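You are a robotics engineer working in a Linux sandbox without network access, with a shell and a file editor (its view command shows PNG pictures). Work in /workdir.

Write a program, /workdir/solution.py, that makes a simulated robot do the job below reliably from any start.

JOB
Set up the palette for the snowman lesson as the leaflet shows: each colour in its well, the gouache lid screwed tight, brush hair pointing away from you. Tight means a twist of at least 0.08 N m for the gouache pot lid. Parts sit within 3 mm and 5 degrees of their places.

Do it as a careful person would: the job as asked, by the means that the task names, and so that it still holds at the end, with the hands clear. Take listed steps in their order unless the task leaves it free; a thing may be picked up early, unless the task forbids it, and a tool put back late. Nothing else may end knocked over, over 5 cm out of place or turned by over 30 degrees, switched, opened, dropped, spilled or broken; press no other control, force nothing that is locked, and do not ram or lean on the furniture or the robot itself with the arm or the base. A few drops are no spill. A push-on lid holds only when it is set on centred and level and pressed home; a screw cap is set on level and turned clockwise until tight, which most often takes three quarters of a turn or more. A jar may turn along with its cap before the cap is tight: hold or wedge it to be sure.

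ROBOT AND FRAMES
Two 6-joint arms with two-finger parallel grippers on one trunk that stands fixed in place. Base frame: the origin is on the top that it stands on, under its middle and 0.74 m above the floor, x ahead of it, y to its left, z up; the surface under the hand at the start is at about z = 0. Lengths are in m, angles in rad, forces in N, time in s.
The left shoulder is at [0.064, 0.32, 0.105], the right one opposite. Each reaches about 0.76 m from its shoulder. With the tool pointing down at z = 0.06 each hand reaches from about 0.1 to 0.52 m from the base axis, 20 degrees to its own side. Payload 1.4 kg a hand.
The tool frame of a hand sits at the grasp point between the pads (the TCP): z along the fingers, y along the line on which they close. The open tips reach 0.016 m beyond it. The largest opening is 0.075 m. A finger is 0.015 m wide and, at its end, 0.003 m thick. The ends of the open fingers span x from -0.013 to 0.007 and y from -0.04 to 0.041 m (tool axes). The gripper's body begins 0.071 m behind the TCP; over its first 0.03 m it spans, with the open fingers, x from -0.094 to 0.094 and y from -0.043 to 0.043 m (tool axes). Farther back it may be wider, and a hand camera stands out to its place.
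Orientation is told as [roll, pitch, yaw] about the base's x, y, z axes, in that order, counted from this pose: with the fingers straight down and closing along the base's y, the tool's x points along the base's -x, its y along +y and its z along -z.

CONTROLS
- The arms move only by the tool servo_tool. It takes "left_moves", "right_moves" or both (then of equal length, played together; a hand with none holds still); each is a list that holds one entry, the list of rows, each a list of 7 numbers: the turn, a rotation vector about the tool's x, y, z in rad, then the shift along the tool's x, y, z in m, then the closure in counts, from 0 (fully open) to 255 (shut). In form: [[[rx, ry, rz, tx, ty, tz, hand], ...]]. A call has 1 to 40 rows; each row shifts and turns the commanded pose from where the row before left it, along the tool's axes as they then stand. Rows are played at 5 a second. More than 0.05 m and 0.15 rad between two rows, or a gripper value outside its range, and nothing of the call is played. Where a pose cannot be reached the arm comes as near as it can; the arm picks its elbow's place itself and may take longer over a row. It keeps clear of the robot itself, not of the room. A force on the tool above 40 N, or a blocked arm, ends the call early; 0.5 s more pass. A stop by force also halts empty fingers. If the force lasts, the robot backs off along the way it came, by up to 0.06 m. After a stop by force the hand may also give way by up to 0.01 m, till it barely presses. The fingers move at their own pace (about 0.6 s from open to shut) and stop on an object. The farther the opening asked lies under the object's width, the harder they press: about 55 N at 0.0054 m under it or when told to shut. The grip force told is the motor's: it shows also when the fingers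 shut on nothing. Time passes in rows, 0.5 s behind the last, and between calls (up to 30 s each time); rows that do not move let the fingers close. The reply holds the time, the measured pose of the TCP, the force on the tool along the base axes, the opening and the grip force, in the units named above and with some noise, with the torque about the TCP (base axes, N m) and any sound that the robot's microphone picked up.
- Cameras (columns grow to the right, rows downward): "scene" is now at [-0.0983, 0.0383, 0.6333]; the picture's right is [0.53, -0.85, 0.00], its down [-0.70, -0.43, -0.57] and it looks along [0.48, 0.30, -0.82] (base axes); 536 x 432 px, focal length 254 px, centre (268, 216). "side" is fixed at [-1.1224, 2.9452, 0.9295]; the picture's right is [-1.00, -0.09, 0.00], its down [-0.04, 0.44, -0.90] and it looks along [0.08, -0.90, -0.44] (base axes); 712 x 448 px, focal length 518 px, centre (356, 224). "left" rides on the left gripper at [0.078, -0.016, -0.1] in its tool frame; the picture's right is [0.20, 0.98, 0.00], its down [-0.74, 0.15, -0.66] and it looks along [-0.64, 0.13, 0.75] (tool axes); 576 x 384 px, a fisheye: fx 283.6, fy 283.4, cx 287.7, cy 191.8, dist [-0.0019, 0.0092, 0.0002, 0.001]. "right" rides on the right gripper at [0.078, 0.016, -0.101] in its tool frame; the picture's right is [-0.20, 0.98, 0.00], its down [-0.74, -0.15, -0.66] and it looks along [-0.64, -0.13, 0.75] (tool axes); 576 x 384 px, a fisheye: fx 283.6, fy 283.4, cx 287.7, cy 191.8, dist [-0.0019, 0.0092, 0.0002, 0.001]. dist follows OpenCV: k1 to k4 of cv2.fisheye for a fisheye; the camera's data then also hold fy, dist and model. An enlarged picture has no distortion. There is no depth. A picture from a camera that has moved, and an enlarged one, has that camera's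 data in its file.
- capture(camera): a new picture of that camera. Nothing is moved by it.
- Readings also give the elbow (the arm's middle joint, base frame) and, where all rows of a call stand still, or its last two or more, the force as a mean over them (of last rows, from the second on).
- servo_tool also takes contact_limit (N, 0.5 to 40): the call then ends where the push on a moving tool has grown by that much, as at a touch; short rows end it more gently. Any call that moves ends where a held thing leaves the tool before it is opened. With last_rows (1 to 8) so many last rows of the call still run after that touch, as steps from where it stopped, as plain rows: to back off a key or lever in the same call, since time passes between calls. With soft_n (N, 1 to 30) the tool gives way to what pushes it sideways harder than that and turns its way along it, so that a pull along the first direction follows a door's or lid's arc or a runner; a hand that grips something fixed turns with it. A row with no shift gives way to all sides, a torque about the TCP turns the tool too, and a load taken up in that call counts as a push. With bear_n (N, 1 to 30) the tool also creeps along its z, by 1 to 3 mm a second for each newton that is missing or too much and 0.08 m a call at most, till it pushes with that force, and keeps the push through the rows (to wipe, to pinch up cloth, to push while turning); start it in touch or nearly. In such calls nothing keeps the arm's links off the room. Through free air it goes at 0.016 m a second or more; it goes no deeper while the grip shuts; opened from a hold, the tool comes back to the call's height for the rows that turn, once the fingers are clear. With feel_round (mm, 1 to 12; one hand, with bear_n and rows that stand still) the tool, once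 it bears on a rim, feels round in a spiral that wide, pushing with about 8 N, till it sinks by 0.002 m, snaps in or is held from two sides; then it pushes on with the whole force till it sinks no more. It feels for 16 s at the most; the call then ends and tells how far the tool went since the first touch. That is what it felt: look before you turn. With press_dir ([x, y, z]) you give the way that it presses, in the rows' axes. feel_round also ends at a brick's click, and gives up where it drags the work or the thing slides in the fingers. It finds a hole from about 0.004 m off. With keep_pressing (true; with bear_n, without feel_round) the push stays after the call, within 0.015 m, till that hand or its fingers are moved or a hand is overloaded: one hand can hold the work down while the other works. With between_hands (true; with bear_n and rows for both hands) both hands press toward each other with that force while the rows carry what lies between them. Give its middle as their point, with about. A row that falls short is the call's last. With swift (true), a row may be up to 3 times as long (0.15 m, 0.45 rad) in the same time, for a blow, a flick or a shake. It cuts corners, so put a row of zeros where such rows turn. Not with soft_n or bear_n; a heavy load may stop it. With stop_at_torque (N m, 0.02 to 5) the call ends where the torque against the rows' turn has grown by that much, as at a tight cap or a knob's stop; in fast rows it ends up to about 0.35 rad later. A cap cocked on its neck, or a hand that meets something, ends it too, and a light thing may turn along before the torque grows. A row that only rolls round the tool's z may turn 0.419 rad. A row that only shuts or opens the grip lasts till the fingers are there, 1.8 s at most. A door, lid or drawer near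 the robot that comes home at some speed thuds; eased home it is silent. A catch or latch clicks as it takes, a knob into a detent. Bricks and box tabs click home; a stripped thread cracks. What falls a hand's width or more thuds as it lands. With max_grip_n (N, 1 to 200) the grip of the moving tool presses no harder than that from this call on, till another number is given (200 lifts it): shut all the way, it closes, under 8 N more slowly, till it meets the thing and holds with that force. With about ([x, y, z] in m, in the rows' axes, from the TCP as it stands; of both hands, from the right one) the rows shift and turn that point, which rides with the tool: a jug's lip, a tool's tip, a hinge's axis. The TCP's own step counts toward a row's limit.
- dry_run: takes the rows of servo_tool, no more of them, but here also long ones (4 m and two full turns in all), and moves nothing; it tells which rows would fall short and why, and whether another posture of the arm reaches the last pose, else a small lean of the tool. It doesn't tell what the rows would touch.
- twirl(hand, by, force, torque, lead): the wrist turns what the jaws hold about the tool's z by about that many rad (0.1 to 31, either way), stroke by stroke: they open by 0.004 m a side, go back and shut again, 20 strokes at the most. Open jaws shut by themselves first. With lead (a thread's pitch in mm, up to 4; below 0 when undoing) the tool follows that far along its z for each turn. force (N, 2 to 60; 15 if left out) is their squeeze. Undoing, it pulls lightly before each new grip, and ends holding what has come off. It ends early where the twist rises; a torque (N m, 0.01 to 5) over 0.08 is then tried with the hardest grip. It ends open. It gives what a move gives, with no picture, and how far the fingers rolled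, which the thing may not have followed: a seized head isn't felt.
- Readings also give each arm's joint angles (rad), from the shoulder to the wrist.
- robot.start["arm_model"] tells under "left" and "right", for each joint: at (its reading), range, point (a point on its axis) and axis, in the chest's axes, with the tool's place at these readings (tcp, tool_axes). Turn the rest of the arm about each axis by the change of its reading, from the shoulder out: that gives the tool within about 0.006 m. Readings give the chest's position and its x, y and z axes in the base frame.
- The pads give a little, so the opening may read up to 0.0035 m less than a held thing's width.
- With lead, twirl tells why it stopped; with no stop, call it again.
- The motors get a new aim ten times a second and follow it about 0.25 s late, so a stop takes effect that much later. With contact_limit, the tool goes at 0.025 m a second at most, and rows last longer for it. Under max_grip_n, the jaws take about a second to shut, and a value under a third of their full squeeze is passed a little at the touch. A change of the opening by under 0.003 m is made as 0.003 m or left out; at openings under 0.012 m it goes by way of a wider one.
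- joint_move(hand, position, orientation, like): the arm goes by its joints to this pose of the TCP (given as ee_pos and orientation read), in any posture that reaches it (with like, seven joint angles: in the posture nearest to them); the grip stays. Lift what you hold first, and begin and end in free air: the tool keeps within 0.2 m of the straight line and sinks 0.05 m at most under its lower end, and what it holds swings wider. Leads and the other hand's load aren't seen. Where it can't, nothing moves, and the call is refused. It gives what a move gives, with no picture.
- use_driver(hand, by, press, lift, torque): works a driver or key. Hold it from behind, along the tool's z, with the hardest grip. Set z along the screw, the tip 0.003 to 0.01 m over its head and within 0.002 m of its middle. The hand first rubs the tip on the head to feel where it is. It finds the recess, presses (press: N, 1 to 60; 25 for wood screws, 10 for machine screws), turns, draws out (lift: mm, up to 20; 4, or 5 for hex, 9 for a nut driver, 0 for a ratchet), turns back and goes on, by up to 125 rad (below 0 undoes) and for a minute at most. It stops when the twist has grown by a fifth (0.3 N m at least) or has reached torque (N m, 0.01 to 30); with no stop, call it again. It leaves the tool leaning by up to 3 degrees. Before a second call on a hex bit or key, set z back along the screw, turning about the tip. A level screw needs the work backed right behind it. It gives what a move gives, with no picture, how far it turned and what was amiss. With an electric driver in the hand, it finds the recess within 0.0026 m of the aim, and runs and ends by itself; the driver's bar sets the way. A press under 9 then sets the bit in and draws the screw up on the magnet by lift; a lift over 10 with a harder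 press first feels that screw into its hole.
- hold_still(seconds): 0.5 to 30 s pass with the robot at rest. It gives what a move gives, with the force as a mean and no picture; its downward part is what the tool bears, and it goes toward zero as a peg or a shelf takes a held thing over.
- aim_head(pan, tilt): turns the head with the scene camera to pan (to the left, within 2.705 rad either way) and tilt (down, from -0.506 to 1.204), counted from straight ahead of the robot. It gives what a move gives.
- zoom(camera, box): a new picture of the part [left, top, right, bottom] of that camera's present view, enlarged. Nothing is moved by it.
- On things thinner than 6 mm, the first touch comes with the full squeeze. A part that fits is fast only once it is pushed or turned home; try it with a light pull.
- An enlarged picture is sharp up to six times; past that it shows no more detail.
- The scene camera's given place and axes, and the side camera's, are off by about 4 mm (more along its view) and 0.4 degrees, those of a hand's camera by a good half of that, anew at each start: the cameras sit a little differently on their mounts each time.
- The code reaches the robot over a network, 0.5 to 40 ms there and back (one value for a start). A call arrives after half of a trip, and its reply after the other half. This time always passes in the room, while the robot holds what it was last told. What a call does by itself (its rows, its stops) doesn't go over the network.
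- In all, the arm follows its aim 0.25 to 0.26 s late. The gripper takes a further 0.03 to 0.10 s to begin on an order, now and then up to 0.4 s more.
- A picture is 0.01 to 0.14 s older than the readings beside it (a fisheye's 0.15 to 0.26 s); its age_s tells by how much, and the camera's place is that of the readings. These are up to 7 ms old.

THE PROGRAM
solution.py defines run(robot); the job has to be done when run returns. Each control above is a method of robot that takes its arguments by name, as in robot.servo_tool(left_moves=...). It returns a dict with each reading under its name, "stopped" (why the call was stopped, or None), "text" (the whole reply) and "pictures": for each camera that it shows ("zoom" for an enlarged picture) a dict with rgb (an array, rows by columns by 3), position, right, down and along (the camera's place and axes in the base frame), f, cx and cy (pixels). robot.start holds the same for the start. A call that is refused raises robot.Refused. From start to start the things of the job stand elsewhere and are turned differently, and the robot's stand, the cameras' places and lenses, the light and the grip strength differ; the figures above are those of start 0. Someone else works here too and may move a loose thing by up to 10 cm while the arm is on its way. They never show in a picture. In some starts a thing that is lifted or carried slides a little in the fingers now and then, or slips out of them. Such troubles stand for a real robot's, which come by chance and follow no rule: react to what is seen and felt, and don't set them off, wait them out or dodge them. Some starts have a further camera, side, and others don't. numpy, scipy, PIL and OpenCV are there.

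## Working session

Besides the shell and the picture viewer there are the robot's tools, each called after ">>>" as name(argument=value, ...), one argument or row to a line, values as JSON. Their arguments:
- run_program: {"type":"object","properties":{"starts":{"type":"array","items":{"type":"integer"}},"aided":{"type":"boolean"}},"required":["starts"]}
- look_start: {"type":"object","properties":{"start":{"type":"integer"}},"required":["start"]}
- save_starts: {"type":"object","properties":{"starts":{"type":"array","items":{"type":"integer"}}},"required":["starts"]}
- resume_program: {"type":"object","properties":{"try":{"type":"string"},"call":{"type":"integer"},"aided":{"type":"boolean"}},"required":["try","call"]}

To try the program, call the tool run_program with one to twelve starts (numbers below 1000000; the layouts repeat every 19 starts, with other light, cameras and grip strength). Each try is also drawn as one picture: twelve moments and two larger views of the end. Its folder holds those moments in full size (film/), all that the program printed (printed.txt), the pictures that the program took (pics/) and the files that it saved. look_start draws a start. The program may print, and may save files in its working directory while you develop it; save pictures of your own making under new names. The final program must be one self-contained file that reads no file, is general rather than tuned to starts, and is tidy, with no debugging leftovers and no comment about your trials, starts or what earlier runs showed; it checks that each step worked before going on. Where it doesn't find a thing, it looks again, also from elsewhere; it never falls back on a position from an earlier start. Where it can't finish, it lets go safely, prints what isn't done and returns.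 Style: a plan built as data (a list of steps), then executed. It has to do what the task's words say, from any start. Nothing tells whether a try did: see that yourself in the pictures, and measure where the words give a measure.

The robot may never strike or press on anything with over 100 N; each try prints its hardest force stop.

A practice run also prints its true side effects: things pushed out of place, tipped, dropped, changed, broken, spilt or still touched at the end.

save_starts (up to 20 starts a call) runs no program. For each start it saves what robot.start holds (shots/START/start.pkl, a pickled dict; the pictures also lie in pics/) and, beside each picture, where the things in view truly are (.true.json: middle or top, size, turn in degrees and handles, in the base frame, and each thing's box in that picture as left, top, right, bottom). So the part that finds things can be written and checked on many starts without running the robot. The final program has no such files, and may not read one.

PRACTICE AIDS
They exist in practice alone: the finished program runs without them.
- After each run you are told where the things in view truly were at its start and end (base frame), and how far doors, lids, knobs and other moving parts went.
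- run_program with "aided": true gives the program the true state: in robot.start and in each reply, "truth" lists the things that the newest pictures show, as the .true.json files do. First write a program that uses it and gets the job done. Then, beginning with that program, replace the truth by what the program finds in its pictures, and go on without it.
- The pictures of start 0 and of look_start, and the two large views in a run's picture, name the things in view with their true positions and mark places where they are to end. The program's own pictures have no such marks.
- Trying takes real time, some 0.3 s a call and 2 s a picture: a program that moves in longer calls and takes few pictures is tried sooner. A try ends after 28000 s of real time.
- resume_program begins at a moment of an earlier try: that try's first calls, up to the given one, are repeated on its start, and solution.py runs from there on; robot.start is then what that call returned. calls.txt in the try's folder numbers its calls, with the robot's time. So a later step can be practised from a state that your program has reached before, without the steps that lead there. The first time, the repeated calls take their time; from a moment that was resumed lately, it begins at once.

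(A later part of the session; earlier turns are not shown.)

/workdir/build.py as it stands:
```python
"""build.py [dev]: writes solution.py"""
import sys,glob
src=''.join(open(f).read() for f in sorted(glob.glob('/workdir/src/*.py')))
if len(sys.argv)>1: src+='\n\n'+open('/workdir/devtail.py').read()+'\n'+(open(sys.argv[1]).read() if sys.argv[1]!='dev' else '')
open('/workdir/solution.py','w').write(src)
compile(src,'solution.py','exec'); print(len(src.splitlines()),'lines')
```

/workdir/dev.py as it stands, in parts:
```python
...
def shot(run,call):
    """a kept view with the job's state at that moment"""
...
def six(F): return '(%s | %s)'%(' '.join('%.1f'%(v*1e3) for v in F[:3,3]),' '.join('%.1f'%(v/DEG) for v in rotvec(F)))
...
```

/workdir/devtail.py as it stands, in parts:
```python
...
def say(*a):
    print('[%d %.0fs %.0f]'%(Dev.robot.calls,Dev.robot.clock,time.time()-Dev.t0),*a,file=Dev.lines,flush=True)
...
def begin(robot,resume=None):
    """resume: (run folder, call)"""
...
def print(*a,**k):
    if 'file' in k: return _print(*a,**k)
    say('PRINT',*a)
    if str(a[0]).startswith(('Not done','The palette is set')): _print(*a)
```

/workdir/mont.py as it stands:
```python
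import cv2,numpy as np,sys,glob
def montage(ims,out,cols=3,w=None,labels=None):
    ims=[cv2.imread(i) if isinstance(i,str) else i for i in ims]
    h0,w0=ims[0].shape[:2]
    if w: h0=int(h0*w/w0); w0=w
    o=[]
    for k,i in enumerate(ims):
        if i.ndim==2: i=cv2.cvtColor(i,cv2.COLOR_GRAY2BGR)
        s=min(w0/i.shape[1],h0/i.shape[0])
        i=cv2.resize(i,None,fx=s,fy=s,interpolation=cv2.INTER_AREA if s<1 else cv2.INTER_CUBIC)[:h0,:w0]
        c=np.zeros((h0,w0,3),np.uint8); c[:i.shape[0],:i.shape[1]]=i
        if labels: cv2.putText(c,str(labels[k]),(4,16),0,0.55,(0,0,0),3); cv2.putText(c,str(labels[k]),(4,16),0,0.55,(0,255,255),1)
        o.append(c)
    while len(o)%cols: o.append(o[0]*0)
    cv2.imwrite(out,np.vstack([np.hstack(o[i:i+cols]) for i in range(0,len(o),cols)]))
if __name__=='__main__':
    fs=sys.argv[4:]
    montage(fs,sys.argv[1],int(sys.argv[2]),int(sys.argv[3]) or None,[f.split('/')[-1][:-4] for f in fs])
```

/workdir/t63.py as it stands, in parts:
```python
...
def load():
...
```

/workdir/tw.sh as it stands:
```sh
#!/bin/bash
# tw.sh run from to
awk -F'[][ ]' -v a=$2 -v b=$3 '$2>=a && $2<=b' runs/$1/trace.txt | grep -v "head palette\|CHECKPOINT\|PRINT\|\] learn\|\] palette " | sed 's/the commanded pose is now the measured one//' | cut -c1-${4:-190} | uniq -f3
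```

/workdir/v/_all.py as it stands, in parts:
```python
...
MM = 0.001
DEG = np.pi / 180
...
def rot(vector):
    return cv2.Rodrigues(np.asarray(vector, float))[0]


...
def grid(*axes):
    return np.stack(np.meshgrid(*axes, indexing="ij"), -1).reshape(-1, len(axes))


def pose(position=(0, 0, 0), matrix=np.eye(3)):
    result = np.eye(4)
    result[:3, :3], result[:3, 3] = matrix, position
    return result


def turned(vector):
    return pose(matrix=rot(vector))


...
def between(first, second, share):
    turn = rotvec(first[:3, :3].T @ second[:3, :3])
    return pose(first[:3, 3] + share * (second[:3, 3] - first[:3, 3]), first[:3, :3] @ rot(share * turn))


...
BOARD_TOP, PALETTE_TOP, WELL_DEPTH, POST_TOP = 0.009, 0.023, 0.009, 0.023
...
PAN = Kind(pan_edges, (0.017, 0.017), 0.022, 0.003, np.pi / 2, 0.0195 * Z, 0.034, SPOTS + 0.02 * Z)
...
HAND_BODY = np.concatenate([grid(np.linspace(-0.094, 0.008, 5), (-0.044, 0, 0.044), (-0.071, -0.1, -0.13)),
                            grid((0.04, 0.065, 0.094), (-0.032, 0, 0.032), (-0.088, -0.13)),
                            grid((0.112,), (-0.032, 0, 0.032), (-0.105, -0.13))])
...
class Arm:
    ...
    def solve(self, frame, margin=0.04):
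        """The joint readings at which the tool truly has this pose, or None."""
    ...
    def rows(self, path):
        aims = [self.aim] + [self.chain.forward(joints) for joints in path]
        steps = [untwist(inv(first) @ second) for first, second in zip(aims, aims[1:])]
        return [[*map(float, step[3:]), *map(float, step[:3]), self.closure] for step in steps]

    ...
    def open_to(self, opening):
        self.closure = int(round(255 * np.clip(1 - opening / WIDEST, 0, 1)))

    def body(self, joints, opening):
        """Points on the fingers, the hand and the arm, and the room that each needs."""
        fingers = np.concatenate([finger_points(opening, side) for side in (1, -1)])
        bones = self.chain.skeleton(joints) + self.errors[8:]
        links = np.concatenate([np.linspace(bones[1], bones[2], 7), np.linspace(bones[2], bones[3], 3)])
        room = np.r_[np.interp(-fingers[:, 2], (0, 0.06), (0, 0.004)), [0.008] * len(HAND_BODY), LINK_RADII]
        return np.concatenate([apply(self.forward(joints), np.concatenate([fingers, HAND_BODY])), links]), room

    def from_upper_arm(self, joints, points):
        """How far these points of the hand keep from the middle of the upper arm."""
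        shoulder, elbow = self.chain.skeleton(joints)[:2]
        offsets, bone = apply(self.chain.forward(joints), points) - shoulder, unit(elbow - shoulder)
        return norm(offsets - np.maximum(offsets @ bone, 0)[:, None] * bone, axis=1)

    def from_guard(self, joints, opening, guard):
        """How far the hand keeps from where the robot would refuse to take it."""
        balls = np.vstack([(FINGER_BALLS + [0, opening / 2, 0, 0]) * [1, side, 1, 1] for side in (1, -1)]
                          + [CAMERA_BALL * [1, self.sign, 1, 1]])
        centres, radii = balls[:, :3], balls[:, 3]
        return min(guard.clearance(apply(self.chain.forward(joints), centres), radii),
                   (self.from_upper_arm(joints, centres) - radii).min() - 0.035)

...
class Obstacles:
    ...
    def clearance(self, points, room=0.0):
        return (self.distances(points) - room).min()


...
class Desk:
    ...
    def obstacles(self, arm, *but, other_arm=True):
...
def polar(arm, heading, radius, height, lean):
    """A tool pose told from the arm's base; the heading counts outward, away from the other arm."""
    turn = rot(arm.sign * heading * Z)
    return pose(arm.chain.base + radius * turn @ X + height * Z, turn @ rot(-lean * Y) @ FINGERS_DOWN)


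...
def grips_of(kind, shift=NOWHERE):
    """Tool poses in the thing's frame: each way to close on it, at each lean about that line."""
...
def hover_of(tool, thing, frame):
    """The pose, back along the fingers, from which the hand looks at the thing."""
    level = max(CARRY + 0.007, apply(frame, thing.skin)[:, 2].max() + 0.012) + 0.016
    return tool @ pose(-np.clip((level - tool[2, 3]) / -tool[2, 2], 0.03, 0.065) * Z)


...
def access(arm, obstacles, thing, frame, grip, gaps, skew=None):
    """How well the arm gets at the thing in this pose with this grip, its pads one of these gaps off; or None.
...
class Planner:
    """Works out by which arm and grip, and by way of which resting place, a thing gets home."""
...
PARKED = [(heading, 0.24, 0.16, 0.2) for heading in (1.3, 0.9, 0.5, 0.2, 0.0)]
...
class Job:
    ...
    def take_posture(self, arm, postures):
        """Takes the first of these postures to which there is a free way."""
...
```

```bash
cd /workdir && cat t62.py; OMP_NUM_THREADS=1 python - <<'E'
import pickle
log=pickle.load(open('runs/025_start89/log.pkl','rb'))
for c,n,k,r in log:
    if c in (279,292,314,321,331,370,451):
        print(c,n,r['text'][:520].replace('\n',' | '));print()
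E
```

```text
import pickle,sys,re
import numpy as np
for a in sys.argv[1:]:
    run,cs=a.split(':'); log=pickle.load(open('runs/%s/log.pkl'%run,'rb'))
    for c,n,k,r in log:
        if str(c) in cs.split(','):
            side='left' if 'left_moves' in k else 'right'
            print(run,c,n,{a:(len(b[0]) if 'moves' in a else b) for a,b in k.items()},r[side+'_ee_pos'],r[side+'_joint angles'])
            print('    ',' | '.join(l for l in r['text'].splitlines() if not re.match(r'(left|right)_|clock|chest|head|picture',l))[:330])
279 servo_tool clock: 504.9 | left_ee_pos: [0.0439, -0.1675, 0.0489] | left_orientation: [-0.197, -0.59, -1.562] | left_contact_force: [0.1, 0.5, 0.5] | left_moment: [0.03, -0.04, -0.05] | left_width: 0.0631 | left_gripper_force: 0.0 | left_joint angles: [1.532, 0.435, 0.0, 1.674, 0.449, 1.356, -0.026] | left_elbow: [0.065, 0.1691, 0.344] | left hand out of reach, approached as far as the arm can: row 6 (row 6: the arm would meet the robot's body; short by 0.005 m and 0.0 rad) | right_ee_pos: [0.1306, -0.5132, 0.1609] | right_orientation: [-0.016, -0.

292 servo_tool clock: 548.3 | left_ee_pos: [0.1221, 0.5375, 0.1591] | left_orientation: [0.005, -0.204, 1.316] | left_contact_force: [-0.3, -0.5, -1.1] | left_moment: [-0.02, -0.03, -0.01] | left_width: 0.0632 | left_gripper_force: 0.0 | left_joint angles: [-1.312, -0.113, 0.0, 1.782, 1.269, 1.576, 0.003] | left_elbow: [0.0571, 0.2899, 0.3671] | right_ee_pos: [0.0659, -0.1785, 0.0574] | right_orientation: [0.452, 0.241, 1.88] | right_contact_force: [-0.7, 0.0, -0.3] | right_moment: [0.01, -0.02, 0.01] | right_width: 0.0631 | right_gripper_force: 0.1 | right_j

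314 servo_tool clock: 619.8 | left_ee_pos: [0.0715, -0.1596, 0.0698] | left_orientation: [-0.025, 0.559, 0.463] | left_contact_force: [0.7, -0.1, 0.4] | left_moment: [-0.01, 0.0, 0.01] | left_width: 0.041 | left_gripper_force: 0.0 | left_joint angles: [1.276, 0.581, 0.0, 1.491, 0.937, 1.026, 1.782] | left_elbow: [0.108, 0.1419, 0.3262] | left hand out of reach, approached as far as the arm can: row 3 (row 3: the arm would meet the robot's body; short by 0.005 m and 0.0 rad) | right_ee_pos: [0.1306, -0.5137, 0.1591] | right_orientation: [-0.016, -0.126

321 servo_tool clock: 643.9 | left_ee_pos: [0.1158, 0.5382, 0.1636] | left_orientation: [0.007, -0.211, 1.319] | left_contact_force: [0.3, 0.4, 0.4] | left_moment: [0.02, 0.01, 0.0] | left_width: 0.041 | left_gripper_force: 0.0 | left_joint angles: [-1.335, -0.12, 0.0, 1.77, 1.281, 1.574, -0.016] | left_elbow: [0.057, 0.2891, 0.367] | right_ee_pos: [0.0504, -0.1854, 0.0683] | right_orientation: [-0.292, -0.007, 1.133] | right_contact_force: [-7.7, 5.7, 19.4] | right_moment: [-0.31, -0.56, 0.0] | right_width: 0.0648 | right_gripper_force: 0.0 | right_joint ang

331 servo_tool clock: 692.9 | left_ee_pos: [0.118, 0.5404, 0.1623] | left_orientation: [0.003, -0.209, 1.325] | left_contact_force: [0.6, -0.1, -0.7] | left_moment: [0.02, -0.02, 0.0] | left_width: 0.075 | left_gripper_force: 0.1 | left_joint angles: [-1.33, -0.11, 0.0, 1.766, 1.276, 1.574, -0.005] | left_elbow: [0.058, 0.291, 0.3669] | right_ee_pos: [0.0679, -0.178, 0.0583] | right_orientation: [0.454, 0.253, 1.886] | right_contact_force: [-0.3, 0.1, -0.5] | right_moment: [0.01, 0.01, 0.01] | right_width: 0.0631 | right_gripper_force: 0.1 | right_joint angle

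370 servo_tool clock: 825.0 | left_ee_pos: [0.119, 0.5391, 0.1606] | left_orientation: [-0.005, -0.208, 1.321] | left_contact_force: [-0.2, 0.1, -0.7] | left_moment: [-0.01, -0.05, 0.05] | left_width: 0.006 | left_gripper_force: 0.2 | left_joint angles: [-1.333, -0.112, 0.0, 1.775, 1.272, 1.562, -0.012] | left_elbow: [0.058, 0.2913, 0.3669] | right_ee_pos: [0.0552, -0.1868, 0.0626] | right_orientation: [0.405, -0.26, 2.252] | right_contact_force: [0.1, -0.2, 1.2] | right_moment: [-0.02, 0.01, -0.03] | right_width: 0.0661 | right_gripper_force: 0.0 | right_joi

451 servo_tool clock: 1198.7 | left_ee_pos: [0.118, 0.538, 0.1609] | left_orientation: [0.005, -0.21, 1.316] | left_contact_force: [-0.2, -0.5, 0.3] | left_moment: [0.0, -0.02, 0.02] | left_width: 0.0745 | left_gripper_force: 0.0 | left_joint angles: [-1.326, -0.12, 0.0, 1.78, 1.272, 1.574, -0.01] | left_elbow: [0.057, 0.2888, 0.367] | right_ee_pos: [0.0433, -0.1946, 0.1105] | right_orientation: [-0.375, 0.142, 1.313] | right_contact_force: [1.1, -0.1, 0.3] | right_moment: [0.0, -0.01, 0.01] | right_width: 0.075 | right_gripper_force: 0.0 | right_joint angles
```

```bash
cd /workdir && grep -l dry_run *.py v/*.py 2>/dev/null | head; ls x*.py; ./tw.sh 025_start89 826 879 | cut -c1-200 | head -40; OMP_NUM_THREADS=1 python - <<'E'
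import pickle,re
log=pickle.load(open('runs/025_start89/log.pkl','rb'))
for c,n,k,r in log:
    t=[l for l in r['text'].splitlines() if 'out of reach' in l]
    if t: print(c,t[0][-110:], t[0][:5])
E
```

```text
x5.py
x7.py
x1.py
x2.py
x3.py
x4.py
x5.py
x6.py
x7.py
x8.py
[826 2181s 3588] surveyed; missing [] doubtful [] tilted []
[827 2181s 3599] plan rose pan left cost 7.9 slant 29/10 open 54 home False skew 34 to (238.1 -14.9 9.0 | 0.0 0.0 -30.0)
[831 2213s 3630] examine rose pan moved [ 0.1  0.1 -0. ] 0.3 deg tilt 1.1 z 4.5 score 0.95 
[834 2218s 3634]    miss [-1.2 -0.5  1.5] [ 0.   0.1 -0.1] F [0.3, 2.5, 2.9]  
[835 2223s 3639] TROUBLE in grasp : the fingers did not close on the rose pan
[837 2226s 3648] plan rose pan right cost 9.4 slant 1/0 open 61 home True skew 36 to (285.5 -372.9 14.0 | 0.0 0.0 179.9)
[839 2247s 3666] TROUBLE in travel : the right arm was stopped on its way: out of reach
[840 2248s 3673] plan rose pan right cost 10.7 slant 25/0 open 51 home True skew 27 to (285.5 -372.9 14.0 | 0.0 0.0 179.9)
[842 2256s 3682] examine rose pan moved [-17.7 -22.2  -2. ] 10.5 deg tilt 0.5 z 2.6 score 0.97 
[844 2259s 3686] examine rose pan moved [ 0.4  1.  -0.3] 0.6 deg tilt 0.7 z 2.3 score 0.94 
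[847 2264s 3692]    miss [-0.   0.   0.5] [-0.2 -0.  -0. ] F [0.7, 2.0, 4.5]  
[849 2268s 3696] picked rose pan w 37.1 16.4
[850 2268s 3698] load 0.79/0.83 change (tool axes) [ 4.9 -4.5 -2. ] [23.6  4.   0.9] y 3.3 w 37.1 
[850 2268s 3699] plan rose pan right cost 1.0 slant 24/24 open 37 home False skew 0 to (238.1 -14.9 9.0 | -0.0 -0.0 -120.0)
[852 2278s 3715] load 0.81/0.93 change (tool axes) [ 0.4 -1.3  0.6] [-0.   0.2 -0. ] y 1.9 w 37.1 
[854 2282s 3719]    miss [-0.  -0.3  1.3] [-0.  -0.1  0.1] F [0.0, 0.5, 0.3]  
[855 2284s 3722]    miss [1.8 2.5 8.6] [ 0.5 -0.4  0.2] F [0.0, -0.4, -0.3] STOP 
[858 2288s 3727] plan rose pan right cost 0.0 slant 0/0 open 50 home True skew 0 to (285.5 -372.9 14.0 | 0.0 0.0 179.9)
[860 2290s 3730] examine rose pan moved [-0.7 -0.2  1.4] 0.2 deg tilt 0.2 z 10.4 score 0.95 
[863 2295s 3734]    miss [-0.3 -0.4  1.1] [-0.   0.2 -0.1] F [-0.3, 0.1, 0.2]  
[865 2299s 3739] picked rose pan w 33.5 16.6
[867 2302s 3744] load 0.88/0.80 change (tool axes) [-2.5 -0.   3. ] [0.1 0.1 0.2] y 0.0 w 33.5 
[870 2304s 3748]    miss [-0.7  0.5  0.1] [ 0. -0. -0.] F [0.7, -0.7, -0.3]  
[871 2304s 3750] load 0.84/0.80 change (tool axes) [-0.3 -0.  -0. ] [0.1 0.1 0.1] y 0.0 w 33.5 
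[872 2306s 3752]    miss [0.6 1.  0.8] [0.2 0.1 0.1] F [-0.9, -0.4, 0.5]  
[873 2308s 3755]    miss [-0.7 -1.3  0.2] [-0.1 -0.  -0.1] F [0.2, 0.3, 0.7]  
[877 2311s 3760] CONFIRMED rose pan 0.91 (-0.5 0.0 -0.5 | -0.8 -0.2 0.1) 
[877 2311s 3760] STEP put the rose pan in its place done
[877 2311s 3760] STEP put the black pan in its place done
[877 2311s 3760] STEP put the mixing dish in its place done
[877 2311s 3760] STEP put the gouache pot in its place done
[877 2311s 3760] STEP put the dipper in its place done
[877 2311s 3760] STEP put the lid in its place done
[877 2311s 3760] STEP screw the lid tight done
[877 2311s 3760] STEP put the wash brush in its place done
[877 2311s 3760] STEP put the round brush in its place done
[879 2315s 3763] END
279 oached as far as the arm can: row 6 (row 6: the arm would meet the robot's body; short by 0.005 m and 0.0 rad) left 
285 oached as far as the arm can: row 6 (row 6: the arm would meet the robot's body; short by 0.004 m and 0.0 rad) left 
292 oached as far as the arm can: row 4 (row 4: the arm would meet the robot's body; short by 0.004 m and 0.0 rad) right
313 oached as far as the arm can: row 2 (row 2: the arm would meet the robot's body; short by 0.007 m and 0.0 rad) left 
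314 oached as far as the arm can: row 3 (row 3: the arm would meet the robot's body; short by 0.005 m and 0.0 rad) left 
320 oached as far as the arm can: row 3 (row 3: the arm would meet the robot's body; short by 0.003 m and 0.0 rad) right
321 oached as far as the arm can: row 2 (row 2: the arm would meet the robot's body; short by 0.004 m and 0.0 rad) right
331 oached as far as the arm can: row 4 (row 4: the arm would meet the robot's body; short by 0.004 m and 0.0 rad) right
352 oached as far as the arm can: row 2 (row 2: the arm would meet the robot's body; short by 0.007 m and 0.0 rad) left 
353 oached as far as the arm can: row 3 (row 3: the arm would meet the robot's body; short by 0.005 m and 0.0 rad) left 
370 oached as far as the arm can: row 2 (row 2: the arm would meet the robot's body; short by 0.004 m and 0.0 rad) right
391 oached as far as the arm can: row 2 (row 2: the arm would meet the robot's body; short by 0.004 m and 0.0 rad) right
415 oached as far as the arm can: row 3 (row 3: the arm would meet the robot's body; short by 0.006 m and 0.0 rad) right
416 oached as far as the arm can: row 2 (row 2: the arm would meet the robot's body; short by 0.004 m and 0.0 rad) right
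421 roached as far as the arm can: row 4 (row 4: the arm would meet the other arm; short by 0.005 m and 0.035 rad) left 
427 oached as far as the arm can: row 3 (row 3: the arm would meet the robot's body; short by 0.005 m and 0.0 rad) right
448 hed as far as the arm can: row 28 (row 28: the arm would meet the robot's body; short by 0.011 m and 0.07 rad) right
449 oached as far as the arm can: row 1 (row 1: the arm would meet the robot's body; short by 0.004 m and 0.0 rad) right
450 ched as far as the arm can: row 1 (row 1: the arm would meet the robot's body; short by 0.005 m and 0.035 rad) right
472 oached as far as the arm can: row 3 (row 3: the arm would meet the robot's body; short by 0.004 m and 0.0 rad) left 
479 oached as far as the arm can: row 2 (row 2: the arm would meet the robot's body; short by 0.003 m and 0.0 rad) right
687 hed as far as the arm can: row 31 (row 31: the arm would meet the robot's body; short by 0.007 m and 0.07 rad) right
709 oached as far as the arm can: row 4 (row 4: the arm would meet the robot's body; short by 0.004 m and 0.0 rad) left 
722 oached as far as the arm can: row 4 (row 4: the arm would meet the robot's body; short by 0.005 m and 0.0 rad) right
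743 oached as far as the arm can: row 4 (row 4: the arm would meet the robot's body; short by 0.004 m and 0.0 rad) right
744 oached as far as the arm can: row 2 (row 2: the arm would meet the robot's body; short by 0.004 m and 0.0 rad) right
771 oached as far as the arm can: row 4 (row 4: the arm would meet the robot's body; short by 0.005 m and 0.0 rad) left 
782 ed as far as the arm can: row 31 (row 31: the arm would meet the robot's body; short by 0.003 m and 0.035 rad) right
803 oached as far as the arm can: row 3 (row 3: the arm would meet the robot's body; short by 0.005 m and 0.0 rad) right
804 oached as far as the arm can: row 2 (row 2: the arm would meet the robot's body; short by 0.004 m and 0.0 rad) right
811 oached as far as the arm can: row 6 (row 6: the arm would meet the robot's body; short by 0.003 m and 0.0 rad) left 
839 hed as far as the arm can: row 33 (row 33: the arm would meet the robot's body; short by 0.006 m and 0.07 rad) right
849 oached as far as the arm can: row 2 (row 2: the arm would meet the robot's body; short by 0.011 m and 0.0 rad) right
```

```bash
cd /workdir && cat x7.py; echo ------; cat x5.py | head -50; ls runs | tr '\n' ' '
```

```text
import re
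def run(robot):
    job=begin(robot); out=[]
    try:
        job.orient(); seed=int(abs(robot.start['left_ee_pos'][0])*1e4); rng=np.random.default_rng(seed)
        for arm in job.arms: job.take_posture(arm,PARKED)
        for arm in job.arms:
          for op in (.045,.075):
            arm.open_to(op); job.travel(arm,polar(arm,0,.26,.16,0.2)); n=0; t0=time.time()
            while n<330 and time.time()-t0<170:
                mast=rng.random()<.2
                point=arm.chain.base+rot(rng.uniform(-2.1,2.1)*Z)@X*rng.uniform(.05,.13)
                if mast: point=rot(rng.uniform(-2.1,2.1)*Z)@X*rng.uniform(.02,.08)
                out_=unit((point-(0 if mast else arm.chain.base))*[1,1,0]); point[2]=rng.uniform(.012,.09)
                tilt=rot(rng.uniform(0,6.3)*Z)@X*rng.uniform(0,1)**1.3*50*DEG
                tool=pose(point,rot(tilt)@rot(rng.uniform(0,6.3)*Z)@FINGERS_DOWN)
                way=unit(out_+rng.uniform(0,1)**2*Z*(.15-point[2])/.13)
                path=[arm.solve(pose(d*way)@tool,0.01) for d in np.linspace(.128,0,33)]
                m=next((k for k,j in enumerate(path) if j is None),len(path)); path=path[:m]
                if m<8: continue
                g=[job.desk.guard.clearance(*arm.body(j,op)[::2]) for j in (path[0],path[-1])]
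                if g[0]<.005 or min(g[1],arm.from_itself(path[-1]))>.015: continue
                lead=[arm.joints+s*(path[0]-arm.joints) for s in np.linspace(0,1,9)[1:-1]]
                try: t=robot.dry_run(**{arm.side+'_moves':[arm.rows(lead+path)]})['text']
                except robot.Refused as e: t='REFUSED '+str(e)
                out.append((arm.side,op,np.array(path),t)); n+=1
            job.take_posture(arm,PARKED)
    except Exception: say(traceback.format_exc())
    pickle.dump(out,open('dry.pkl','wb')); say(len(out))
------
import re
def run(robot):
    job=begin(robot); out=[]
    try:
        job.orient(); arm=job.arms[0]
        job.take_posture(job.arms[1],PARKED)
        for op in (.041,.075):
          arm.open_to(op)
          for heading in (1.57,.8,0):
            job.travel(arm,polar(arm,heading,.22,.12,0))
            for z in (.025,.06,.1):
                res=[]
                for spin in np.arange(-1.8,1.81,.3):
                    radii=np.linspace(.19,.07,31)
                    path=[arm.solve(polar(arm,heading,r,z,0)@turned(spin*Z),0) for r in radii]
                    n=next((k for k,j in enumerate(path) if j is None),len(path)); path=path[:n]
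                    lead=[arm.joints+s*(path[0]-arm.joints) for s in np.linspace(0,1,9)[1:-1]]
                    t=robot.dry_run(left_moves=[arm.rows(lead+path)])['text']
                    m=re.search(r'row ([\d, ]+)\(row (\d+): ([^;]*)',t)
                    res.append('%3.0f%s'%(radii[max(0,int(m[2])-8)]*1e3,'' if 'body' in m[3] else '*') if m else ' ok')
                say(op,heading,z,' '.join(res))
    except Exception: say(traceback.format_exc())
002_start0 003_start0 004_start0 004_start13 005_start2 006_start2 008_start0 008_start4 009_start2 010_start38 010_start41 010_start45 010_start48 010_start53 010_start56 011_start3 012_start0 013_start12 013_start3 013_start4 014_start4 015_start4 016_start12 016_start4 017_start13 018_start0 018_start1 018_start13 018_start2 018_start4 018_start5 019_start12 019_start2 019_start4 019_start7 020_start0 020_start1 020_start11 020_start14 020_start15 020_start3 020_start7 020_start8 021_start2 021_start5 021_start7 022_start8 023_start59 023_start61 023_start62 023_start63 023_start66 023_start67 023_start69 023_start70 024_start63 025_start71 025_start73 025_start74 025_start75 025_start82 025_start88 025_start89 
```

```bash
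cd /workdir && ls runs/*/dry.pkl; OMP_NUM_THREADS=1 python - <<'E'
import pickle,glob,collections
for f in glob.glob('runs/*/dry.pkl')[:1]:
    o=pickle.load(open(f,'rb'))
    print(len(o))
    for x in o[:60:6]: print(len(x[2]),repr(x[3][:700]));print()
E
grep -n "dry" t*.py | head
```

```text
runs/015_start4/dry.pkl
runs/016_start12/dry.pkl
runs/016_start4/dry.pkl
runs/021_start2/dry.pkl
runs/021_start5/dry.pkl
runs/021_start7/dry.pkl
400
t28.py:3:D=pickle.load(open('runs/015_start4/dry.pkl','rb'))
t28.py:23:pickle.dump((bad,good),open('v/dry.pkl','wb'))
t28.py:56:montage([a.im for a in ax.flat],'v/dry.png',3,600)
t28.py:64:montage([a.im for a in ax.flat],'v/dry.png',3,600)
t28.py:73:montage([a.im for a in ax.flat],'v/dry.png',3,600)
t30.py:4:D=pickle.load(open('runs/%s/dry.pkl'%run,'rb'))
t30.py:22:montage([a.im for a in ax],'v/dry.png',3,640)
t31.py:6:  D=pickle.load(open('runs/%s/dry.pkl'%run,'rb'))
t32.py:11:montage(im,'v/dry.png',3,640)
t33.py:5:D=pickle.load(open('runs/016_start4/dry.pkl','rb'))Traceback (most recent call last):
  File "<stdin>", line 5, in <module>
IndexError: tuple index out of range
```

```bash
cd /workdir && OMP_NUM_THREADS=1 python - <<'E'
import pickle,glob,collections,re
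o=pickle.load(open('runs/021_start2/dry.pkl','rb'))
print(len(o))
for x in o[:60:8]: print(len(x[2]),repr(x[3][:600]));print()
c=collections.Counter(re.sub(r'[\d.]+','#',re.sub(r'(\d+, )+','',x[3]))[:260] for x in o)
for k,v in c.most_common(8): print(v,repr(k))
E
cat runs/021_start2/trace.txt | tail -3
```

```text
1315
33 "left hand would fall short: row 35, 36, 37, 38, 39, 40 (row 35: the arm would meet the robot's body; short by 0.004 m and 0.0 rad; no clear posture reaches the last pose from here)"

33 "left hand would fall short: row 34, 35, 36, 37, 38, 39, 40 (row 34: the arm would meet the robot's body; short by 0.004 m and 0.0 rad; no clear posture reaches the last pose from here; it does with the tool turned by [0.0, 0.262, 0.035] rad about the base axes)"

33 "left hand would fall short: row 37, 38, 39, 40 (row 37: the arm would meet the robot's body; short by 0.005 m and 0.0 rad; no clear posture reaches the last pose from here; it does with the tool turned by [-0.524, -0.052, -0.035] rad about the base axes)"

33 "left hand would fall short: row 37, 38, 39, 40 (row 37: the arm would meet the robot's body; short by 0.004 m and 0.0 rad; no clear posture reaches the last pose from here; it does with the tool turned by [0.175, 0.175, 0.052] rad about the base axes)"

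33 "left hand would fall short: row 32, 33, 34, 35, 36, 37, 38, 39, 40 (row 32: the arm would meet the robot's body; short by 0.003 m and 0.0 rad; no clear posture reaches the last pose from here)"

33 "left hand would fall short: row 32, 33, 34, 35, 36, 37, 38, 39, 40 (row 32: the arm would meet the robot's body; short by 0.007 m and 0.0 rad; no clear posture reaches the last pose from here)"

33 'every row is in reach'

33 "left hand would fall short: row 33, 34, 35, 36, 37, 38, 39, 40 (row 33: the arm would meet the robot's body; short by 0.004 m and 0.0 rad; no clear posture reaches the last pose from here)"

412 "left hand would fall short: row # (row #: the arm would meet the robot's body; short by # m and # rad; no clear posture reaches the last pose from here)"
405 "right hand would fall short: row # (row #: the arm would meet the robot's body; short by # m and # rad; no clear posture reaches the last pose from here)"
206 'every row is in reach'
46 "left hand would fall short: row # (row #: the arm would meet the robot's body; short by # m and # rad; no clear posture reaches the last pose from here; it does with the tool turned by [-#] rad about the base axes)"
41 "right hand would fall short: row # (row #: the arm would meet the robot's body; short by # m and # rad; no clear posture reaches the last pose from here; it does with the tool turned by [-#-#] rad about the base axes)"
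36 "right hand would fall short: row # (row #: the arm would meet the robot's body; short by # m and # rad; no clear posture reaches the last pose from here; it does with the tool turned by [#] rad about the base axes)"
34 "left hand would fall short: row # (row #: the arm would meet the robot's body; short by # m and # rad; no clear posture reaches the last pose from here; it does with the tool turned by [-#-#] rad about the base axes)"
31 "right hand would fall short: row # (row #: the arm would meet the robot's body; short by # m and # rad; no clear posture reaches the last pose from here; it does with the tool turned by [-#] rad about the base axes)"
[12 84s 660] 1315
```

```bash
cd /workdir && OMP_NUM_THREADS=1 python - <<'E'
import pickle,re
log=pickle.load(open('runs/025_start89/log.pkl','rb'))
for c,n,k,r in log:
    if c in (359,360,777,778,834,835,847,848):
        s='left' if 'left_moves' in k else 'right'
        print(c,s,r[s+'_ee_pos'],r[s+'_orientation'],r[s+'_width'],r[s+'_gripper_force'],r[s+'_contact_force'])
E
ls runs/025_start89/views | awk -F_ '$1>=354 && $1<=367' | tr '\n' ' '; cat dev.py | head -60
```

```text
359 left [0.0431, -0.1725, 0.0397] [-0.405, -0.232, -1.297] 0.0629 0.1 [0.2, -1.7, 0.2]
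360 left [0.0421, -0.1676, 0.0454] [-0.408, -0.213, -1.285] 0.0 27.9 [2.0, 5.4, 8.3]
777 left [0.0275, -0.1743, 0.0398] [-0.511, -0.077, -0.916] 0.0631 0.0 [1.6, 3.3, 6.2]
778 left [0.0174, -0.1706, 0.0439] [-0.546, -0.038, -0.923] 0.0 0.3 [-1.4, 4.2, 6.2]
834 left [0.0041, -0.1866, 0.0396] [-0.517, -0.075, -0.529] 0.0541 0.2 [0.3, 2.5, 2.9]
835 left [-0.0015, -0.1902, 0.0446] [-0.553, -0.061, -0.538] 0.0 30.7 [-1.6, 0.9, 2.1]
847 right [0.0114, -0.2193, 0.0384] [0.475, -0.096, 2.815] 0.057 0.1 [0.7, 2.0, 4.5]
848 right [0.0118, -0.2191, 0.038] [0.473, -0.101, 2.819] 0.0371 16.5 [-0.8, 0.8, -0.6]
0356_left_zoom.pkl 0365_right_zoom.pkl 0367_right_zoom.pkl import sys,glob,pickle,importlib
def source(upto='z'):
    return ''.join(open(f).read() for f in sorted(glob.glob('/workdir/src/*.py')) if f.split('/')[-1][0]<=upto)
open('/workdir/v/_all.py','w').write(source())
sys.path.insert(0,'/workdir/v')
from _all import *
from mont import montage
np.set_printoptions(suppress=True,linewidth=200)
def load(run): return pickle.load(open(glob.glob('/workdir/runs/'+run+'/log.pkl')[0],'rb'))
def views(log):
    out=[];last=None
    for n,k,r in log:
        if 'left_ee_pos' in r: last=r
        if n in('zoom','capture'):
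            c=View(list(r['pictures'].values())[0]); c.name=k['camera']; c.kind=n; c.reading=last; out.append(c)
    return out
def draw(v,model,frame,im=None,k=2,col=None):
    if im is None: im=cv2.resize(v.rgb[:,:,::-1],None,fx=k,fy=k,interpolation=cv2.INTER_CUBIC)
    e,uv,n=imaged(v,model,frame)
    ok=v.shows(uv); e,uv,n=e[ok],uv[ok],n[ok]
    if len(e)==0: return im
    d,c=find_edges(v,e,uv,n,2)
    for p,dd,cc in zip(uv,d,c): cv2.circle(im,tuple(np.round(((p+.5)*k-.5)*16).astype(int)),18,col or ((0,255,0) if cc>0.03 and abs(dd)<1 else (0,0,255)),-1,cv2.LINE_AA,4)
    return im
def crop(v,im,frame,r=0.04,k=2):
    c=(v.project(frame[:3,3])*k).astype(int); h=int(r*v.scale(frame[:3,3])*k)
    return cv2.getRectSubPix(im,(2*h,2*h),(float(c[0]),float(c[1])))
def plane(v,frame,a,b,ra,rb,res=0.0001,gain=1):
    """rectify the plane through frame origin spanned by a (right), b (up); 5 mm grid"""
    A,B=np.meshgrid(np.arange(ra[0],ra[1],res),np.arange(rb[1],rb[0],-res))
    o=np.clip(sample(v.rgb,v.project(apply(frame,A[...,None]*a+B[...,None]*b)))*float(gain),0,255).astype(np.uint8)[:,:,::-1].copy()
    for x in np.arange(np.ceil(ra[0]*200),ra[1]*200):
        for y in np.arange(np.ceil(rb[0]*200),rb[1]*200):
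            cv2.circle(o,(int(round((x/200-ra[0])/res)),int(round((rb[1]-y/200)/res))),3 if x==0 and y==0 else 1,(0,0,255),-1)
    return o
def shot(run,call):
    """a kept view with the job's state at that moment"""
    f=glob.glob('/workdir/runs/%s/views/%04d_*.pkl'%(run,call))[0]; d=pickle.load(open(f,'rb')); v=View.__new__(View); v.gate=None; v.__dict__.update(d['view'])
    v.rgb=cv2.imdecode(v.rgb,1); v.hidden=cv2.imdecode(v.hidden,0); v.image=cv2.GaussianBlur(v.rgb.astype(np.float32),(0,0),0.7)
    class R: start=pickle.load(open(f.split('/views')[0]+'/start.pkl','rb')); Refused=Exception
    job=Job(R); st=d['state']
    for a,e in zip(job.arms,st['arms']): a.__dict__.update(e); a.footing=e.get('footing',pose(a.errors[6:9])); a.errors=np.r_[a.errors,0,0][:11]; a.load=e['load'] and job.things[e['load']]
    for n,e in st['things'].items(): job.things[n].__dict__.update(e)
    job.desk=Desk(st['desk'][0],list(job.things.values()),job.arms); job.desk.palette=st['desk'][1]; job.white=st['white']; job.truth=d['truth']
    return v,job
def six(F): return '(%s | %s)'%(' '.join('%.1f'%(v*1e3) for v in F[:3,3]),' '.join('%.1f'%(v/DEG) for v in rotvec(F)))
def tinted(v,im):
    m=cv2.resize(v.hidden,im.shape[1::-1],interpolation=cv2.INTER_NEAREST); c,_=cv2.findContours(m,cv2.RETR_LIST,cv2.CHAIN_APPROX_SIMPLE); cv2.drawContours(im,c,-1,(255,128,0),1); return im
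```

```bash
cd /workdir && OMP_NUM_THREADS=1 python - <<'E'
from dev import *
ims=[]
for c in (276,311,356,365):
    v,job=shot('025_start89',c)
    ims.append(cv2.resize(v.rgb[:,:,::-1],(450,450)))
    if c==356:
        for a in job.arms: print(a.side,(a.errors*np.r_[[1/DEG]*8,[1e3]*3]).round(1))
        print(six(job.things['rose pan'].frame), six(job.desk.origin))
cv2.imwrite('v/a.png',np.vstack([np.hstack(ims[:2]),np.hstack(ims[2:])]))
E
```

```text
left [-0.3 -0.1  0.   1.  -0.2 -1.3  0.3 -0.4  3.7 -0.1 -0.3]
right [ 0.2  0.8 -0.2 -4.4  0.7  2.9 -0.2 -1.2  7.2  1.1  0. ]
(49.2 -175.6 3.2 | -1.8 0.1 26.6) (357.6 -315.0 23.0 | 0.0 0.0 -0.1)
```

View /workdir/v/a.png

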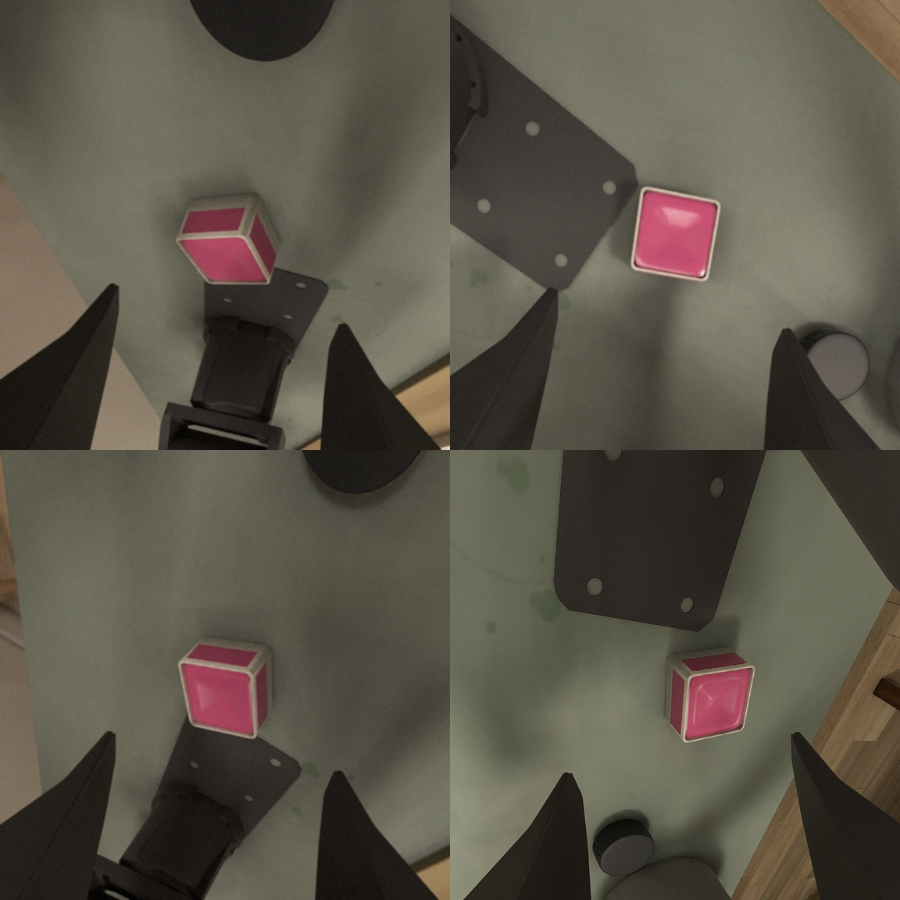

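```bash
cd /workdir && grep -n "Kind(" -A2 src/c_shapes.py | head -40; cat x8.py | head; cat t14.py | head -40
```

```text
170:PAN = Kind(pan_edges, (0.017, 0.017), 0.022, 0.003, np.pi / 2, 0.0195 * Z, 0.034, SPOTS + 0.02 * Z)
171:POT = Kind(pot_edges, (0.018, 0.018), 0.046, 0.003, np.pi / 2, 0.024 * Z, 0.036, 0.8 * SPOTS + 0.046 * Z)
172:LID = Kind(lid_edges, (LID_RADIUS,) * 2, LID_HEIGHT, LID_RADIUS, 0, 0.011 * Z, 2 * LID_RADIUS, SPOTS + LID_HEIGHT * Z)
173:DIPPER = Kind(dipper_edges, (0.025, 0.025), 0.046, 0.025, 0, 0.036 * Z, 0.05, SPOTS + 0.046 * Z)
174:DISH = Kind(dish_edges, (0.075, 0.028), 0.021, 0.006, 2 * np.pi, 0.0195 * Z, 0.056, SPOTS + [-0.028, 0, 0.003])
175:WASH_BRUSH = Kind(wash_brush_edges, (0.1, 0.015), 0.009, 0.005, 2 * np.pi, np.array([-0.033, 0, 0.0075]), 0.014,
176-                  SPOTS * [4, 0.3, 0] + 0.009 * Z)
177:ROUND_BRUSH = Kind(round_brush_edges, (0.096, HANDLE_RADIUS), 2 * HANDLE_RADIUS, 0.005, 2 * np.pi,
178-                   np.array([-0.033, 0, 0.0085]), 2 * HANDLE_RADIUS, SPOTS * [4, 0.1, 0] + [-0.05, 0, HANDLE_RADIUS])
179-
RESUME=('020_start8',419)
from dev import *
import pickle,time,sys
T=pickle.load(open('truth.pkl','rb'))
OFF={0:0,1:0,4:0,6:0,7:-.1,9:-.1,15:-.35,2:-.4,3:-.4,8:-.4,11:-.4,14:-.4,17:-.4,5:-.5,10:-.5,12:-.5,16:-.5,18:-.5,13:-.6}
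class Fake:
    def __init__(s,start): s.start=start
NAMES=['leaf green','lemon','orange','ochre','turquoise','cobalt','violet','grey','sienna','red','rose','black']
def world(L):
    st=pickle.load(open('shots/%d/start.pkl'%L,'rb')); arms=[Arm(Fake(st),s) for s in('left','right')]
    P=pose((.35,.285+OFF[L],PALETTE_TOP)); th=[]
    def put(t,key,flip=0):
        x=[v for n,v in T[L].items() if key in n]
        if not x: return
        x=x[0]; R=rot(x['yaw']*DEG*Z); c=np.array(x['centre'])
        if x['tilt']>3:
            l=apply(inv(P),c); out=min([(abs(l[0]+.17),-X),(abs(l[0]-.17),X),(abs(l[1]-.45),Y)],key=lambda a:a[0])[1]
            R=rot(np.cross(Z,out)*x['tilt']*DEG)@R
        t.frame=pose(c-R[:,2]*t.kind.height/2,R)
    for n,w in zip(NAMES,PAN_WELLS): t=Thing(n,PAN,(0,0,0),(*w,-.009)); put(t,n+' '); th.append(t)
    t=Thing('dish',DISH,(0,0,0),(*DISH_WELL,-.009),-np.pi/2); t.frame=pose((.3,.015+OFF[L],.009),rot(0*Z)); put(t,'dish'); th.append(t)
    t=Thing('pot',POT,(0,0,0),(*POT_WELL,-.009)); put(t,'pot'); th.append(t)
    t=Thing('dipper',DIPPER,(0,0,0),(*DIPPER_WELL,-.009)); put(t,'dipper'); th.append(t)
    t=Thing('teal',WASH_BRUSH,(0,0,0),(0,.171,.0155)); t.frame=pose((.35,-.075+OFF[L],.025)); th.append(t)
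    t=Thing('redb',ROUND_BRUSH,(0,0,0),(0,.13,.014)); t.frame=pose((.35,-.13+OFF[L],.023)); th.append(t)
    return Desk(P,th,arms)
if __name__=='__main__':
  for L in map(int,sys.argv[1:]) if sys.argv[1:] else range(19):
    d=world(L); out=[]; t0=time.time()
    for t in d.things:
        if t.frame is None: out.append(t.name[:4]+':?'); continue
        o=''
        for k in range(3):
            p=Planner(d,t); tr=p.next_transfer(True)
            if tr is None: o+='NONE'; break
            sl=lambda a:np.arccos(-a.tool[2,2])/DEG
            o+='%s%.0f/%.0f'%(tr.arm.side[0],sl(tr.pick),sl(tr.put))+('*' if gap(tr.pick.tool,tr.pick.frame@tr.grip)[1]>.01 else '')+('!%.1f'%tr.pick.cost if tr.pick.cost>1.5 else '')
            if tr.home: break
            t.frame=settled(d,t.kind,tr.put.frame); o+='~>' if tilt_of(tr.put.frame)>.1 else '>'
        out.append(t.name[:4]+':'+o)
        t.frame=d.palette@t.home
```

```bash
cd /workdir && cat > x9.py <<'E'
RESUME=('025_start89',273)
import re,glob
def room_phys(arm,joints,opening,obstacles,loaded=False):
    points,room=arm.body(joints,opening)
    return min(obstacles.clearance(points,room),arm.from_upper_arm(joints+arm.errors[:6],HAND_BODY).min()-0.036)
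def run(robot):
    global room_at
    job=begin(robot,RESUME); out=[]
    try:
        for arm in job.arms: job.take_posture(arm,PARKED)
        thing=job.things['rose pan']; thing.approaches=1
        own=[(a.errors,a.footing) for a in job.arms]; o0=job.desk.origin.copy()
        draws=[None]+['025_start%d'%s for s in (73,74,75,88,71)]
        room_at=room_phys
        for draw in draws:
            if draw:
                st=pickle.load(open(sorted(glob.glob('/workdir/runs/%s/states/*.pkl'%draw))[-1],'rb'))
                for a,d in zip(job.arms,st['arms']): a.errors,a.footing=d['errors'],d['footing']
                shift=st['desk'][0][:3,3]-[.35,round((st['desk'][0][1,3]-.285)/.05)*.05+.285,PALETTE_TOP]
            else: shift=o0[:3,3]-[.35,-.315,PALETTE_TOP]
            job.desk.origin=job.desk.palette=pose(np.array([.35,-.315,PALETTE_TOP])+shift)
            thing.frame=pose(np.array([.042,-.174,0.0])+shift,rot(27*DEG*Z))
            P=Planner(job.desk,thing); cands=[]
            for sh in (0,-6,6,-11,11):
                for i,grip in enumerate(grips_of(PAN,sh*MM*X)):
                    if grip[2,2]>-.6: continue
                    for arm in job.arms:
                        for roll,yaw in grid((-12,0,12),(-36,-24,-12,0,12,24,36)):
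                            a=access(arm,P.obstacles[arm],thing,thing.frame,grip,P.PICK_GAPS,turned(DEG*np.array([roll,0,yaw])) if roll or yaw else None)
                            if a: cands.append((a.cost+(0.3+.06*abs(sh))*(sh!=0),arm,a,(i,sh,roll,yaw),min(arm.from_guard(arm.solve(t),a.opening,job.desk.guard) for t in (a.tool,hover_of(a.tool,thing,thing.frame)))))
            cands.sort(key=lambda c:c[0]); n=0; ok=0
            say(draw,len(cands),'candidates',sum(c[4]>-.012 for c in cands))
            for cost,arm,a,tag,g in cands:
                if g<-.012: continue
                arm.open_to(a.opening); hover=hover_of(a.tool,thing,thing.frame); goal=arm.solve(hover)
                stop=arm.solve(polar(arm,-goal[0] if arm.side=='left' else goal[0],0.3,0.16,0.4)) 
                stop=arm.solve(polar(arm,arm.sign*np.arctan2(*(hover[:3,3]-arm.chain.base)[1::-1]),max(0.28,min(.38,norm((hover[:3,3]-arm.chain.base)[:2]))),0.16,0.4))
                path=list(np.linspace(arm.joints,stop,9)[1:])+list(np.linspace(stop,goal,13)[1:])+[arm.solve(between(hover,a.tool,s),0) for s in (.25,.5,.75,1)]
                try: t=job.robot.dry_run(**{arm.side+'_moves':[arm.rows(path)]})['text']
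                except robot.Refused as e: t='REFUSED '+str(e)
                out.append((draw,arm.side,cost,tag,g,a.opening,np.array(path[-5:]),t)); n+=1; ok+='fall short' not in t
                if n>=200: break
            say(draw,n,ok)
    except Exception: say(traceback.format_exc())
    pickle.dump(out,open('dry.pkl','wb')); say(len(out))
E
OMP_NUM_THREADS=1 python build.py x9.py; grep -n CHECKPOINT runs/025_start89/trace.txt | sed -n 10,14p
```

```text
2364 lines
161:[235 421s 700] CHECKPOINT put the grey pan in its place
176:[254 447s 735] CHECKPOINT put the sienna pan in its place
191:[273 473s 767] CHECKPOINT put the red pan in its place
310:[480 1295s 2142] CHECKPOINT put the rose pan in its place
332:[516 1368s 2247] CHECKPOINT put the black pan in its place
```

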